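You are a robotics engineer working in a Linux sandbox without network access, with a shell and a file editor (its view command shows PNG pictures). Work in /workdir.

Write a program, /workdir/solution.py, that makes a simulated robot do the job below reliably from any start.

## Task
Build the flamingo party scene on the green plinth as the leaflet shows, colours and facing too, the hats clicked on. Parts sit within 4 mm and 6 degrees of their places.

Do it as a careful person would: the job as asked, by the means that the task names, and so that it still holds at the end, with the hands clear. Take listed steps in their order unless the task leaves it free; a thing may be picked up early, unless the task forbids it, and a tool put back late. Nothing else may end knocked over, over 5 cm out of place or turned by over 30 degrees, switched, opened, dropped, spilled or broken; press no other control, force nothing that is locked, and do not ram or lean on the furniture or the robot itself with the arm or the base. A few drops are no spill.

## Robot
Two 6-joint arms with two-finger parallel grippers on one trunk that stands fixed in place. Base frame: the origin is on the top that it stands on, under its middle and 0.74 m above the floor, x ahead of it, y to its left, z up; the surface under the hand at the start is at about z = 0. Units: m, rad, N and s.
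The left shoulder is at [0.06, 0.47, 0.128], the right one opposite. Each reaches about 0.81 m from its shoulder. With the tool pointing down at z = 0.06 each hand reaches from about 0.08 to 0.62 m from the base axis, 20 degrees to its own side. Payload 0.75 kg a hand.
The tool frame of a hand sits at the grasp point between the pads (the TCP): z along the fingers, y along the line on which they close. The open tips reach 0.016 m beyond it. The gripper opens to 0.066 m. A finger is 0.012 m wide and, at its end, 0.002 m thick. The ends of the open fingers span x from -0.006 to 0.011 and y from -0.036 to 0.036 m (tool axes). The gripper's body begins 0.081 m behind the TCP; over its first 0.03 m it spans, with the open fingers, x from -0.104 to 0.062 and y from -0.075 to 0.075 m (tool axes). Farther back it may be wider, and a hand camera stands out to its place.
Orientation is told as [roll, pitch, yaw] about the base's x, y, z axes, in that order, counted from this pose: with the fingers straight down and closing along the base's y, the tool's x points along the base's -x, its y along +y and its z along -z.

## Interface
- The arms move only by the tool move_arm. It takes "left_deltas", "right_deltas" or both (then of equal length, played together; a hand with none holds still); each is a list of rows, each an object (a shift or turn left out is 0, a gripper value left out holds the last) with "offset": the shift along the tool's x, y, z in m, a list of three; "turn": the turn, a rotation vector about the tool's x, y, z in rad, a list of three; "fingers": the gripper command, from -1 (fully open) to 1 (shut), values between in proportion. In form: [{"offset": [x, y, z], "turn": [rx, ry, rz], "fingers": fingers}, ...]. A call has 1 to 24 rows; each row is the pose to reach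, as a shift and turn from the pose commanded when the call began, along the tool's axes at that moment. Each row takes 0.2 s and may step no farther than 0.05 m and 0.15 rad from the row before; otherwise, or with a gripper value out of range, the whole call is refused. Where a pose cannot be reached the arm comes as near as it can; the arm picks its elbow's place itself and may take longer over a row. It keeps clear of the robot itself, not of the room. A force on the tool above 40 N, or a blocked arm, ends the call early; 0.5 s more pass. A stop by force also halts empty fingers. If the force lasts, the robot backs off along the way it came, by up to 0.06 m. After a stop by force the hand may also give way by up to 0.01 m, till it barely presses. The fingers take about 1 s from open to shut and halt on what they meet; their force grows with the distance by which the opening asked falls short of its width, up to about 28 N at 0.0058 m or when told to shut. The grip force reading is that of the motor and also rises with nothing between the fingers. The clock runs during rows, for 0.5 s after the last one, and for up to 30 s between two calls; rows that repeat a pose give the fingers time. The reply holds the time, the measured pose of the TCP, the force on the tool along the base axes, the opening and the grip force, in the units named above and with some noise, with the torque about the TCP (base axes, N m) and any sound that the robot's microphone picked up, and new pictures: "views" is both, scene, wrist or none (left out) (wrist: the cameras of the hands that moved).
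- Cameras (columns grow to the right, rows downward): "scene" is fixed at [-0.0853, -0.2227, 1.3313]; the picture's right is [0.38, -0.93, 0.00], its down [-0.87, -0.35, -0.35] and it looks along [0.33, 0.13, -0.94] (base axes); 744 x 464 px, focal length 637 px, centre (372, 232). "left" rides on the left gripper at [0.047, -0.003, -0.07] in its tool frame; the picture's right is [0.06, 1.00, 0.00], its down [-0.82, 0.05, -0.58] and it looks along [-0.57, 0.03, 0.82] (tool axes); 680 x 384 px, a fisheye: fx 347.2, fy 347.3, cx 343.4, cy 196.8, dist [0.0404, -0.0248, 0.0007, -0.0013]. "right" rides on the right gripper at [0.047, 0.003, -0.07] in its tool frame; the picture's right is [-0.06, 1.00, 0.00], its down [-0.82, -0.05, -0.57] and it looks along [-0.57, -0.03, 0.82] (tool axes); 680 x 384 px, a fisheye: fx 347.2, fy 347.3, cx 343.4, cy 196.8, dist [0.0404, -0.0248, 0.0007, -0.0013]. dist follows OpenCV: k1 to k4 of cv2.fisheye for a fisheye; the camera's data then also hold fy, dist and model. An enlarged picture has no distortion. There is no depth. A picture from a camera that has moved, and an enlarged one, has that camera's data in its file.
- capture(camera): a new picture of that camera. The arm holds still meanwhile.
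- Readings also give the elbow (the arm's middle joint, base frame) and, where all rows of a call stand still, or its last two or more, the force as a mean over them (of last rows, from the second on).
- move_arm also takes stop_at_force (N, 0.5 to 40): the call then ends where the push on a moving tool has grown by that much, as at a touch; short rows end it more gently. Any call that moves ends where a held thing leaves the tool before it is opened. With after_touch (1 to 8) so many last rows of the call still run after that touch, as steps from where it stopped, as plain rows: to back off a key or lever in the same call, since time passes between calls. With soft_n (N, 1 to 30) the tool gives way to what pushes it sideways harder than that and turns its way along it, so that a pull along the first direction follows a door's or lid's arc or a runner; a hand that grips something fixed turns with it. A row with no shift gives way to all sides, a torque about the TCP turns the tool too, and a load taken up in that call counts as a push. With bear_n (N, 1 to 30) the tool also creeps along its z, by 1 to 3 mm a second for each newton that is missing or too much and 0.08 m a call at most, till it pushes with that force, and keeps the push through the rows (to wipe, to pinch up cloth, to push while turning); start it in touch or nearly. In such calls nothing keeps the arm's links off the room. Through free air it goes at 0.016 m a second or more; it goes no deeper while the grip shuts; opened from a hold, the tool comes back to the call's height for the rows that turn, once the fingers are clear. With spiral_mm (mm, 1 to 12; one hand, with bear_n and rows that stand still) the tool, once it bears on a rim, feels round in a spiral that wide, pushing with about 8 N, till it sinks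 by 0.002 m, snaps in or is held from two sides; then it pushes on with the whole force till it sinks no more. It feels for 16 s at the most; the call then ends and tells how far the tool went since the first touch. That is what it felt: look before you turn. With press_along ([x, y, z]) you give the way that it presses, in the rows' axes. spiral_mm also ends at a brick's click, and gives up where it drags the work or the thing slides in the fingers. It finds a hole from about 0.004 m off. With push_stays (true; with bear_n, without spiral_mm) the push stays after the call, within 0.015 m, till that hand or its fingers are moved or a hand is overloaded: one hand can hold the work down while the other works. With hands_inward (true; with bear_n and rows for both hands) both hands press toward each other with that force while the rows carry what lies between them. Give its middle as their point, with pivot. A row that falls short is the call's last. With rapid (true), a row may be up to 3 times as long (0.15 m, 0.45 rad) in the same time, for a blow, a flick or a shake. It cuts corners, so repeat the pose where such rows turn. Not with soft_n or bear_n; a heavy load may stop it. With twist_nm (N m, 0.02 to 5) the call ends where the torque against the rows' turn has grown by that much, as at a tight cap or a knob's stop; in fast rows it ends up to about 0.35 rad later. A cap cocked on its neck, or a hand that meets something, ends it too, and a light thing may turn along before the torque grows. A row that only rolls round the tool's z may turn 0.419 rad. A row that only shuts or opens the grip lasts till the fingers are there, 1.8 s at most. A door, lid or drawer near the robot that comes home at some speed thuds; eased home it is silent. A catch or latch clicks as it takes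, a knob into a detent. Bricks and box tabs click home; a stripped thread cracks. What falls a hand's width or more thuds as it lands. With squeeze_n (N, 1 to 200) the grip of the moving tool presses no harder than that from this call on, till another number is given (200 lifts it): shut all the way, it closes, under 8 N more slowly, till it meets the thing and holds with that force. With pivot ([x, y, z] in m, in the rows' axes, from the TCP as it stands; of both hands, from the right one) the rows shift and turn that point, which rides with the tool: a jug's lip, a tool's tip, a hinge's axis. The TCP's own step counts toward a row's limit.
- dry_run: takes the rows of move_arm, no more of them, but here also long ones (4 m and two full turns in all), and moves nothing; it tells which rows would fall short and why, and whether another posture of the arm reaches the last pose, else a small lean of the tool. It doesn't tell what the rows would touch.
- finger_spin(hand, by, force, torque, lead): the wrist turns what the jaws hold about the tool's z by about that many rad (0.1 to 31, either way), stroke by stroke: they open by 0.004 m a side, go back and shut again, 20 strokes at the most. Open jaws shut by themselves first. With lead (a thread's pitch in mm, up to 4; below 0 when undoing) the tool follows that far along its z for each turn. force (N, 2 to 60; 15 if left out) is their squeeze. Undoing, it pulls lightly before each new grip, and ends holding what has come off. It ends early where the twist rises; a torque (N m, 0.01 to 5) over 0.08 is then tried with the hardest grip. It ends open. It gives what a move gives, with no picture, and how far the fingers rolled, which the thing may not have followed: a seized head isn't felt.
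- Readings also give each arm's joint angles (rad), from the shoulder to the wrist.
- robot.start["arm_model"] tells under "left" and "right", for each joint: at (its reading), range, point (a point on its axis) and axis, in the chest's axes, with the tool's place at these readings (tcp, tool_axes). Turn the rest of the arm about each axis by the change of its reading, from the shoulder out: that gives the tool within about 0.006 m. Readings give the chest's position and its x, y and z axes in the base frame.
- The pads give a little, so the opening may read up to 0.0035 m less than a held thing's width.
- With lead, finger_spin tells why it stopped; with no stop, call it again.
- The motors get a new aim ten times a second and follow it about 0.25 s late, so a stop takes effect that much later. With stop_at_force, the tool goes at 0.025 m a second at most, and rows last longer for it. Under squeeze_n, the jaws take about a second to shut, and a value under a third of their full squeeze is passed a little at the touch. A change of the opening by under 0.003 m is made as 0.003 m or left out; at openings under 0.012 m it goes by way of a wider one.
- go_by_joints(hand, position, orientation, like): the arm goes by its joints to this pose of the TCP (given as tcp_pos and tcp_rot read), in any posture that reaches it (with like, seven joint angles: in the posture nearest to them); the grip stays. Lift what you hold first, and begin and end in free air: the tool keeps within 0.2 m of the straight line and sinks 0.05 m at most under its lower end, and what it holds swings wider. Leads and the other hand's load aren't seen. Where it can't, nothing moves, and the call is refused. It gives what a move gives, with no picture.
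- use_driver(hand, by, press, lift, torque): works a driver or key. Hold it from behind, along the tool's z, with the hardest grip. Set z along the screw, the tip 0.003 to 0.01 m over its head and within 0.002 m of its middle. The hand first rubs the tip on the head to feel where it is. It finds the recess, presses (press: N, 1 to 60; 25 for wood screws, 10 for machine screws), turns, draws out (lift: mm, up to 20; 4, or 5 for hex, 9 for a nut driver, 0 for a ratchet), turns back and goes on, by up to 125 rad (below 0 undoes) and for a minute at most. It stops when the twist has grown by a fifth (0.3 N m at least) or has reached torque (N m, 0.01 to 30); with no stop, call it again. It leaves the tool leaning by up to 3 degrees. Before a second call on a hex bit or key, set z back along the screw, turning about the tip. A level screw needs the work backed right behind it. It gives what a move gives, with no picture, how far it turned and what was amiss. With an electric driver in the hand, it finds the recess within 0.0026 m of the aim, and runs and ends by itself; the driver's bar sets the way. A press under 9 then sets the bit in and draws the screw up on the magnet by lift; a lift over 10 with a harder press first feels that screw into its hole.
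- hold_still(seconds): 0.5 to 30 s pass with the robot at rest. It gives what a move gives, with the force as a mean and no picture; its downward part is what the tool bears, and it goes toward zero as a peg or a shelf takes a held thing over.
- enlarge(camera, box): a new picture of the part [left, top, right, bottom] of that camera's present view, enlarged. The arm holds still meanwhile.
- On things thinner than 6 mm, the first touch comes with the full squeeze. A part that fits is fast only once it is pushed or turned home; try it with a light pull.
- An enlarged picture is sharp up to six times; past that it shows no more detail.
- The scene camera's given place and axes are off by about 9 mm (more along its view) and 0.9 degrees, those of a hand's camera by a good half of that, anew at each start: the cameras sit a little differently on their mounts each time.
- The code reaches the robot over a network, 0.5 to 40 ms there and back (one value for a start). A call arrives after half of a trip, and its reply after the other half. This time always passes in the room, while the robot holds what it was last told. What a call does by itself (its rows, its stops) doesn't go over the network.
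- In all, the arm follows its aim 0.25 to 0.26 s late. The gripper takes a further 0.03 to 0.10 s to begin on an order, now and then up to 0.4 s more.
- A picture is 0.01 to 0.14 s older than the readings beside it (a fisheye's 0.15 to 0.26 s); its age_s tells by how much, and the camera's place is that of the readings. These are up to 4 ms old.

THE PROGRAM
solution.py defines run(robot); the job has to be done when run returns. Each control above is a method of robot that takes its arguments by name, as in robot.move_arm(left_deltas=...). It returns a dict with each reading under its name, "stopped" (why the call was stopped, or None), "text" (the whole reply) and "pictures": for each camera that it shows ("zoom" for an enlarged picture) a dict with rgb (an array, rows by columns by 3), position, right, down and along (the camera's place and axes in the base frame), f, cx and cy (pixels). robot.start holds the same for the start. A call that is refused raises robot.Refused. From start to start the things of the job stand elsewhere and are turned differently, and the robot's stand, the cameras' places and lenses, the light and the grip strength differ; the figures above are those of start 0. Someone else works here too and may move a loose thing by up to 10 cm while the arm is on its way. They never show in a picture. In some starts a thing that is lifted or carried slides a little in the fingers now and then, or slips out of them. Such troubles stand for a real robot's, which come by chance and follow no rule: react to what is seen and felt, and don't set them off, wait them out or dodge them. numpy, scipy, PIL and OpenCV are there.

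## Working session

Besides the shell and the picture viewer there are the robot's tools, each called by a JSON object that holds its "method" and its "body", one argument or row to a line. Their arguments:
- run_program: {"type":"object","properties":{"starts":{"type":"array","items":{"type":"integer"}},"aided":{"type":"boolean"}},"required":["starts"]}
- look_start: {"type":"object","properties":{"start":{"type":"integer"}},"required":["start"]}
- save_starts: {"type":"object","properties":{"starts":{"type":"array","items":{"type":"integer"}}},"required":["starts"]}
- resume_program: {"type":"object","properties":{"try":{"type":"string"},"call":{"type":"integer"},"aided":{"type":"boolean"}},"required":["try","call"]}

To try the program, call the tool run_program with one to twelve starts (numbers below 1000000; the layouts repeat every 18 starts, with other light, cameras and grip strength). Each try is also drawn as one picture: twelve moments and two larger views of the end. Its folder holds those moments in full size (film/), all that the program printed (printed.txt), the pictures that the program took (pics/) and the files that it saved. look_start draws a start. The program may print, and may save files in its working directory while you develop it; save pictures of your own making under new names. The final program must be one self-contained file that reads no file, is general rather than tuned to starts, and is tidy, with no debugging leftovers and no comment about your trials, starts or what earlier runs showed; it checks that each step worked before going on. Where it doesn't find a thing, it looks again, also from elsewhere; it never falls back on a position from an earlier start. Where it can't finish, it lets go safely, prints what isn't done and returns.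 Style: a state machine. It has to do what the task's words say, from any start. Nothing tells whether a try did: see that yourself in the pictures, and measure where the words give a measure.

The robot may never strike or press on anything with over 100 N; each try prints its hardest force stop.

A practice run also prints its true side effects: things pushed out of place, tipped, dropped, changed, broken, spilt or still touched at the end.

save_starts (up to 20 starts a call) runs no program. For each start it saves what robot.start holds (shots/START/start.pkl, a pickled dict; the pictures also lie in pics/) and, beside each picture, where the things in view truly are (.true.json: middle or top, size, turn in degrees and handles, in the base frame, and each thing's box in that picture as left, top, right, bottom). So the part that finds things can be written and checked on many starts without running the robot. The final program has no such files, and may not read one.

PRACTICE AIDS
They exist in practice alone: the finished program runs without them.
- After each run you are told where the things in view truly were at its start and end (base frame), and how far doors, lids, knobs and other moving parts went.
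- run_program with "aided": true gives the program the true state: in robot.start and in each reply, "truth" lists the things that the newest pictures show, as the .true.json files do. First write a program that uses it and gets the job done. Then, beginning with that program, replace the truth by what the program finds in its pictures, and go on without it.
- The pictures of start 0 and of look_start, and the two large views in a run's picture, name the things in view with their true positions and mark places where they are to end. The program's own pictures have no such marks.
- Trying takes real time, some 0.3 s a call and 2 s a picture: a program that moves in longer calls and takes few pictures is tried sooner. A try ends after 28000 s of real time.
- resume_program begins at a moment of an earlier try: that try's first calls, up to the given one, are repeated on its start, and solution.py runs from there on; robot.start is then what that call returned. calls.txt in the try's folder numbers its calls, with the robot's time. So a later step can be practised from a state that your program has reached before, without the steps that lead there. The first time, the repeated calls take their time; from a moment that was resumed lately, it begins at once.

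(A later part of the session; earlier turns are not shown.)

```bash
cd /workdir && ls && cp -r src bak/030 2>/dev/null; wc -l src/*.py solution.py
```

```text
__pycache__
a.txt
audit.py
b.txt
bak
base0.py
build.py
cache
cal0.py
colour_stats.py
dev0.py
dev1.py
dyn.py
e10.py
e6.py
e7.py
e8.py
e9.py
ed.py
exp
find_test.py
fitshape.py
insp.py
kin0.py
lean.py
lean2.py
lg.py
lib.py
lint.py
loc_test.py
mc.py
mc2.py
mem.log
o1.txt
o2.txt
p1.txt
p2.txt
pics
plan_test.py
rec.py
runs
sb.py
shots
slides.py
solution.py
src
st.py
start0
stops.py
t.py
t1.py
t2.py
t3.py
tools.py
tp.py
tr.py
v.py
v1.py
v2.py
v3.py
v4.py
v5.py
v6.py
v7.py
v8.py
v82.py
vis0.py
viz
   162 src/a_geometry.py
   108 src/b_kinematics.py
   145 src/c_camera.py
   137 src/d_arm.py
   233 src/e_plinth.py
   199 src/f_shapes.py
   183 src/g_seeing.py
   269 src/h_scene.py
   298 src/i_planning.py
   108 src/j_landing.py
   459 src/k_job.py
  2288 solution.py
  4589 total
```

```bash
cd /workdir && cat src/i_planning.py
```

```text
# ---------------------------------------------------------------- planning

FREE = 14 * MM      # the room that a hand keeps in transit
LIFT = 20 * MM      # how far a part goes straight up from where it is taken
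FOREARM_RADII = np.array([80, 50, 50, 50, 50]) * MM
DETOURS = np.array([(0, 0, 40), (0, 0, 90), (0, 0, 160), (-60, 0, 50), (0, 60, 30), (0, -60, 30)]) * MM


@dataclass
class Hand:
    """An arm with its fingers so far open, carrying balls (in the tool frame) past obstacles."""
    arm: Arm
    obstacles: np.ndarray
    opening: float = OPEN
    load: np.ndarray = None

    def gaps(self, q, horizon=0.025):
        """The room around each ball of the hand and the forearm; none where the joints can't go."""
        q = np.atleast_2d(q)
        balls = hand_balls(round(self.opening, 3))
        room = np.full((len(q), len(balls) + 6), -1.0)
        able = self.arm.can_take(q)
        elbow, wrist, tool = forward(self.arm.side, q[able])
        centres = apply(self.arm.base @ tool, balls[:, :3])
        forearm = np.linspace(elbow, wrist, 6, axis=1)[:, :5]
        shoulder, radii = SHOULDERS[self.arm.side], balls[:, 3]
        own = np.c_[off_line(centres[:, -25:-4], wrist[:, None], elbow[:, None]) - radii[-25:-4] - 0.04,
                    off_line(centres[:, ::3], shoulder * [1, 1, 0], shoulder * [1, 1, 0.9]) - radii[::3] - 0.108,
                    off_line(centres[:, -25:], shoulder, elbow[:, None]) - radii[-25:] - 0.066]
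        others = gaps(self.arm.other.boxes(), centres, balls[:, 3] + 0.012, horizon)
        room[able] = np.c_[np.minimum(gaps(self.obstacles, centres, balls[:, 3], horizon), others),
                           gaps(np.r_[self.obstacles, self.arm.other.boxes()], forearm, FOREARM_RADII, horizon),
                           np.where(own.min(1, initial=1) > 0, horizon, -1)]
        return room

    def load_gaps(self, q, obstacles):
        if self.load is None:
            return np.full(len(q), 1.0)
        return gaps(obstacles, apply(self.arm.tool_at(q), self.load[:, :3]), self.load[:, 3]).min(1)

    def room(self, q):
        q = np.atleast_2d(q)
        return np.minimum(self.gaps(q).min(1), self.load_gaps(q, np.r_[self.obstacles, self.arm.other.boxes()]))

    def way_out(self, T, rise=0.0):
        """Joint angles from the tool pose straight up by the rise, then straight on into free air."""
        ways, distances = [], np.arange(0, 0.22, 0.008)
        homeward = unit((SHOULDERS[self.arm.side] - T[:3, 3]) * [1, 1, 0])
        for direction in (Z, -T[:3, 2], unit(Z - T[:3, 2]), unit(Z + homeward)):
            shifts = np.outer(np.minimum(distances, rise), Z) + np.outer(np.maximum(distances - rise, 0), direction)
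            q = self.arm.joints_for(shifted(T, shifts))
            room, load = self.gaps(q), self.load_gaps(q, self.obstacles)
            hand, fingers = room.min(1), room[:, :FINGER_BALLS].min(1)
            rising = distances <= rise
            excused = np.clip(2 * MM - load[rising][-1], 0, 0.012)      # a part may lie in an obstacle's padding
            tight = np.minimum(hand, np.where(rising, 1, load + excused))
            smooth = np.abs(np.diff(q, axis=0, prepend=q[:1])).max(1) < 0.2
            reached = np.logical_and.accumulate(smooth & (tight > np.clip(hand[0], -0.01, 2 * MM) - 1 * MM))
            free = reached & (np.minimum(fingers, load) > FREE + 3 * MM) & (distances > 0.03)
            cost = np.cumsum(np.exp(-tight.clip(0) / (4 * MM)) + 0.03) + 500 * (FREE + 3 * MM - hand).clip(0)
            ways += [(cost[end], q[:end + 1]) for end in np.flatnonzero(free)]
        return min(ways, key=lambda way: way[0])[1] if ways else None

    def passable(self, a, b):
        """Whether the straight way in joint space is free. From an end that is a little tight, the room must grow."""
        count = 3 + int(np.abs(b - a) @ [0.7, 0.7, 0.5, 0.25, 0.3, 0.12] / 0.014)
        room = self.room(np.linspace(a, b, count))
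        first, last = np.where(room > -FREE, room, 0)[[0, -1]]
        growth = 1.5 * MM * np.arange(count) - 2 * MM
        return (room > np.minimum(first + growth, last + growth[::-1]).clip(None, FREE))[1:-1].all()

    def route(self, start, goal):
        """Corners of a free path in joint space, found by lazy search among likely and random stops."""
        if self.passable(start, goal):
            return [goal]
        ends = np.array([start, goal])
        detours = self.arm.joints_for(shifted(self.arm.tool_at(ends), DETOURS[:, None]))
        stops = np.vstack([*detours, rest_joints(self.arm),
                           *(q + [0, -back, 0, 0, 0, 0] for q in (start, goal, ends.mean(0)) for back in (0.25, 0.6))])
        nodes, verdicts = ends, {(0, 1): False}
        for _ in range(7):
            nodes = np.r_[nodes, stops[self.room(stops) > FREE]]
            lengths = (np.abs(nodes[:, None] - nodes) * [3, 3, 2, 1, 1, 1]).max(-1) + 0.3
            for _ in range(40):
                for edge in (edge for edge, good in verdicts.items() if not good):
                    lengths[edge] = lengths[edge[::-1]] = np.inf
                before = dijkstra(lengths, indices=1, return_predecessors=True)[1]
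                path = [0]
                while before[path[-1]] >= 0:
                    path.append(before[path[-1]])
                if path[-1] != 1:
                    break
                for edge in map(tuple, np.sort(np.c_[path[:-1], path[1:]])):
                    if edge not in verdicts:
                        verdicts[edge] = self.passable(*nodes[list(edge)])
                    if not verdicts[edge]:
                        break
                else:
                    return list(nodes[path[1:]])
            stops = np.r_[nodes[RANDOM.integers(len(nodes), size=12)] + RANDOM.normal(0, 0.25, (12, 6)),
                          np.repeat(ends, 5, 0) + RANDOM.normal(0, 0.12, (10, 6))]
        return None

    def go(self, goal, *then, hold=1):
        route = self.route(self.arm.q, goal)
        if route is None:
            raise Setback(f"the {self.arm.side} arm found no free path")
        self.arm.follow(*route, *then, hold=hold)


def rest_joints(arm):
    return arm.joints_for(pose(SHOULDERS[arm.side] * [1, 0.9, 0] + [0.17, 0, 0.3], FINGERS_DOWN))


def viewpoints(arm, obstacles, sights, screens, elevations, distances, shunned):
    """The routes to two places from which the hand's camera sees the sights past the screens, from
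    different sides and, if it can, away from the shunned places."""
    azimuth, elevation, distance, roll = combinations(np.arange(0, 360, 15) * DEG, np.array(elevations) * DEG,
                                                      distances, (0, -0.7, 0.7))
    q = arm.sighting(sights.mean(0), azimuth, elevation, distance, roll)
    able = np.flatnonzero(joint_room(q - arm.offsets) > 0.05)
    hand = Hand(arm, obstacles)
    able = able[hand.room(q[able]) > FREE + 4 * MM]
    q, rays = q[able], heading(azimuth, -elevation)[able]
    eyes = (arm.tool_at(q) @ arm.mount)[:, None, :3, 3]
    shown = 1 - hidden(np.r_[screens, arm.other.boxes()], eyes, sights + 3 * MM * unit(eyes - sights)).mean(1)
    cost = (6 * (1 - shown) + 4 * distance[able] + 0.3 * np.abs(roll[able]) + np.where(shown < 0.3, 50, 0)
            + 1.5 * np.exp(-(norm(eyes - np.reshape(shunned, (-1, 3)), axis=-1) / 0.05) ** 2).sum(1)
            + 1.5 * np.abs(elevation[able] - elevations[0] * DEG) + 0.3 * np.exp(-joint_room(q) / 0.2))
    crossing = norm(np.cross(rays[:, None], rays), axis=-1)
    travel = 0.25 * np.abs(q[:, None] - q).max(-1)
    pairs = cost[:, None] + cost + travel + 0.12 * np.abs(q - arm.q).max(-1)[:, None] + 1.2 / (crossing + 0.05)
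    for _ in range(6):
        if not len(q) or pairs.min() > 40:
            break
        i, j = np.unravel_index(pairs.argmin(), pairs.shape)
        first = hand.route(arm.q, q[i])
        second = first and hand.route(q[i], q[j])
        if second:
            return first, second
        alike = np.abs(q - q[j if first else i]).max(1) < 0.25
        pairs[alike], pairs[:, alike] = np.inf, np.inf
    raise Setback(f"the {arm.side} hand found nowhere to look from")


@dataclass
class Grip:
    arm: Arm
    G: np.ndarray       # the tool's pose in the part's frame
    width: float
    opening: float
    cost: float = 0.0
    least_room: float = 0.0
    setbacks: float = 0.0

    def hand(self, obstacles, shape=None):
        """The hand with open fingers, or with the part between them."""
        if shape is None:
            return Hand(self.arm, obstacles, self.opening)
        return Hand(self.arm, obstacles, self.width, np.c_[apply(inv(self.G), shape.balls[:, :3]), shape.balls[:, 3]])

    def works_at(self, T, shape, obstacles, rise=LIFT):
        """Whether the hand can come and go at the part's pose T, both with the part and without it."""
        empty, loaded = self.hand(np.r_[obstacles, moved(T, shape.boxes)]), self.hand(obstacles, shape)
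        return (loaded.gaps(self.arm.joints_for(T @ self.G)).min() > self.least_room - 1.5 * MM
                and empty.way_out(T @ self.G) is not None and loaded.way_out(T @ self.G, rise) is not None)

    def easiest(self, poses, obstacles, least_room=0.0):
        """Those of the part's poses that the hand can reach, the easiest first."""
        effort = strain(self.hand(obstacles), poses @ self.G, least_room)
        return poses[effort.argsort()[:np.isfinite(effort).sum()]]


def strain(hand, T, least_room=0.0):
    """How awkward each tool pose is; infinite where the hand can't be."""
    q = hand.arm.joints_for(T.reshape(-1, 4, 4))
    room = hand.gaps(q, 0.016)
    spare = np.where(hand_balls(OPEN)[:, 2] > 0, 1.5 * MM, 4 * MM)
    cost = (0.4 * np.exp(-room[:, :len(spare)].clip(0) / spare).sum(1) + 2 * np.exp(-joint_room(q).clip(0) / 0.12)
            + 0.6 * (1 + T[..., 2, 2].ravel()) + 0.15 * np.abs(q[:, 5]) + 1.5 * np.exp((0.45 - q[:, 2]) / 0.3))
    tightest = room.min(1)
    return np.where(tightest > least_room, cost - tightest.clip(None, 0) / MM, np.inf).reshape(T.shape[:-2])


def seated_poses(goal, shape):
    turns = shape.turns or 24
    return goal @ turn(2, np.arange(turns) * 2 * np.pi / turns)


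def nearest_turn(goal, shape, T):
    poses = seated_poses(goal, shape)
    return poses[(poses[:, :3, 0] @ T[:3, 0]).argmax()]


def grips(arm, shape, T, obstacles, goal=None, skew=0, spare=7, least_room=0.0):
    """The ways to hold a part that lies at T; given a goal, only those that can seat it there.
    The fingers come with so many mm to spare, turned askew by so many degrees."""
    found, tilts = [], np.arange(-160, 161, 10) if goal is None else np.arange(-110, 111, 10)
    for spot, width, spin, penalty in shape.holds:
        if skew and (spin is not None or width < 10):
            continue
        spins = np.arange(0, 360, 15) if spin is None else np.array([spin, spin + 180])
        width, tips = width * MM, (13, 10, 8, 6, 4.5, 3) if width > 10 else (13, 7, 4, 2.5)
        spin, tilt, tip = np.meshgrid(spins * DEG, tilts * DEG, np.array(tips) * MM, indexing="ij")
        hold = pose(np.r_[0, spot] * MM) @ turn(2, spin)
        reach = pose(axes=FINGERS_DOWN) @ pose((tip - 16 * MM)[..., None] * Z - 2.5 * MM * X)
        G = hold @ turn(0, skew * DEG) @ turn(1, tilt) @ reach
        opening = width + (spare + abs(skew) / 15) * MM
        balls = hand_balls(round(opening if skew else width, 3))
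        fits = gaps(shape.boxes, apply(G[0], balls[:, :3]), balls[:, 3], 0.002).min(-1) > -1 * MM
        level = np.abs((T @ G)[..., 2, 1])
        usable = fits & (level < min(level.min() + 0.3, 0.6)) & ((T @ G)[..., 2, 2] < 0.1)
        hand = Hand(arm, obstacles, opening)
        cost = np.full(spin.shape, np.inf)
        cost[usable] = strain(hand, T @ G[usable], least_room)
        cost += 2 * level + 0.25 * (13 - tip / MM) + penalty
        if goal is not None:
            wanted = np.isfinite(cost).any(0)
            seating = seated_poses(goal, shape)[:, None, None] @ G[:1 + (shape.turns == 1), wanted]
            stretched = joint_room(arm.joints_for(shifted(seating, shape.height * Z))) < 0
            cost[:, wanted] += np.min(strain(hand, seating) + stretched, 0)
        elif shape.turns == 1:
            cost += 4 * (G[..., 2, 2] > -0.45)      # such a grip can't stand the part on its foot
        elif shape.turns == 0:
            cost += 4 * (np.abs(np.sin(tilt)) < 0.6)    # such a grip can't lay the part down
        found += [Grip(arm, G[i], width, opening, cost[i], least_room) for i in zip(*np.nonzero(np.isfinite(cost)))]
    return found


def workable_grips(scene, part, arms, obstacles, **options):
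    """The grips that the hand can reach and leave, the best first. After setbacks, others get their turn."""
    T = scene.grounded(part)
    found = [grip for arm in arms for grip in grips(arm, part.shape, T, obstacles, **options)]
    found.sort(key=lambda grip: grip.cost + RANDOM.normal(0, 0.25 * part.setbacks))
    return (grip for grip in found[:40] if grip.works_at(T, part.shape, obstacles))


def direct_grip(scene, part, arms, obstacles, **options):
    """The best grip that takes the part from where it is to its seat, or None."""
    seats = seated_poses(scene.goal(part), part.shape)
    return next((grip for grip in workable_grips(scene, part, arms, obstacles, goal=seats[0], **options)
                 for seat in grip.easiest(seats, obstacles)[:2]
                 if grip.works_at(seat, part.shape, obstacles, part.shape.depth + LIFT)), None)


def laid_down(shape, G):
    """The part's turn when it rests on the table, under the hand that holds it; on its foot if it can."""
    if shape.turns == 0:
        level = np.cross(G[:3, 1], Z)
        level *= np.copysign(1, level @ G[:3, 2])
        down = heading(np.arctan2(level[1], level[0]), (13 if shape.kind == "hat" else -7) * DEG)
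    elif shape.turns == 1 and G[2, 2] < -0.3 and abs(G[0, 2]) < 0.7:
        down = -Z
    else:
        down = np.sign(G[:3, 2]) * (np.arange(3) == np.abs(G[:3, 2]).argmax())
    return pose(axes=FINGERS_DOWN @ frame(down, G[:3, 0]).T)


def easiest_places(scene, part, grip):
    """For each way to turn the held part, the roomy place on the bare table that the hand reaches best."""
    T = laid_down(part.shape, grip.G) @ pose(-part.shape.heart)
    x, y = combinations(np.arange(0.12, 0.31, 0.04), np.arange(-0.32, 0.33, 0.04))
    low = apply(T, part.shape.corners)[:, 2].min()
    others = np.r_[scene.surroundings, scene.things(part)]
    for yaw in np.arange(0, 360, 30) * DEG:
        places = shifted(turn(2, yaw) @ T, np.c_[x, y, 0 * x - low])
        balls = apply(places, part.shape.balls[:, :3])
        places = places[gaps(np.r_[scene.floors[1:], others], balls, part.shape.balls[:, 3]).min(1) > 0.025]
        room = gaps(others, places[:, :3, 3], horizon=0.1)
        effort = strain(grip.hand(scene.obstacles(part)), places @ grip.G) - 30 * room
        if np.isfinite(effort).any():
            yield effort.min(), places[effort.argmin()]


def better_place(scene, part, grip, arms):
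    """Where to put the part down with this grip so that it is easy to take to its seat; or None."""
    obstacles, trials = scene.obstacles(part), []
    for effort, place in easiest_places(scene, part, grip):
        later = [g.cost for arm in arms for g in grips(arm, part.shape, place, obstacles, scene.goal(part))]
        trials.append((min(later, default=50) + 0.3 * effort, place))
    places = (place for _, place in sorted(trials, key=lambda trial: trial[0]))
    return next((place for place in places if grip.works_at(place, part.shape, obstacles)), None)


def best_grip(scene, part, arms):
    """A grip that leads to the seat, else one with a place to put the part down better. Where room is short,
    the fingers open less widely, and at last they use up the padding of the hand and the obstacles."""
    obstacles = scene.obstacles(part)
    for spare, least_room in ((7, 0), (4, 0), (4, -2 * MM), (3, -4 * MM)):
        if grip := direct_grip(scene, part, arms, obstacles, spare=spare, least_room=least_room):
            return grip, None
        for skew in (0, 25, -25, 45, -45, 60, -60):
            found = workable_grips(scene, part, arms, obstacles, skew=skew, spare=spare, least_room=least_room)
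            for grip in itertools.islice(found, 2):
                place = better_place(scene, part, grip, arms)
                if place is not None:
                    return grip, place
    raise Setback(f"there is no way to take hold of the {part}")
```

```bash
cd /workdir && cat mc2.py
```

```text
import mc
from mc import *
G=mc.direct_grip.__globals__
def follow(self,*legs,**k): self.reading=np.atleast_2d(legs[-1])[-1]-self.offsets
Arm.follow=follow
HELD=[None]
def grip(self,o): self.opening=o if o else HELD[0].grip.width-.001
Arm.grip=grip;Arm.look=lambda s:None
class V: play=0;eye=np.zeros(3)
Arm.zoom=lambda s,p:V()
Scene.find=lambda s,p,v:None
G['fit_outline']=lambda part,T,*a,**k:Fit(T,1.,None)
G['log']=lambda *a:None
def chain(n,sig):
    S,p,arms=case(n,sig);job=Job.__new__(Job);HELD[0]=job
    job.__dict__.update(arms=arms,scene=S,part=p,grip=None,landing=None,place=None,way=None,holding=False,views=[],shunned=[],setbacks=0,inspected=False,finishing=0)
    for a in arms:a.opening=OPEN
    h=p.heart;st=job.locate;out=[]
    for _ in range(60):
        name=st.__name__
        try:
            if name=='measure':
                part=p;ends,body=np.outer((-1,1),part.shape.span*Y),np.outer((0.15,0.3),part.shape.height*Z)
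                sights=np.r_[apply(S.mouth(part),ends+1*MM*Z),apply(part.T,np.r_[ends,body])]
                job.look_at(job.grip.arm.other,sights,(30,20,40,52),(0.16,0.2,0.26,0.33),job.seat_points());return h,out,'OK'
            if name=='choose':
                if p.setbacks>=PATIENCE: return h,out,'FAIL'
                job.grip=job.place=None;st=job.locate;continue
            st=st()
        except Setback as s: out.append(name+': '+str(s));st=job.after(s)
    return h,out,'FAIL'
if __name__=='__main__':
    for n in range(*map(int,sys.argv[1:4])):
        t=time.time();h,out,r=chain(n,.025);print(n,r,(h*1000).round(),'%.0fs'%(time.time()-t),out[:3],len(out),flush=True)
```

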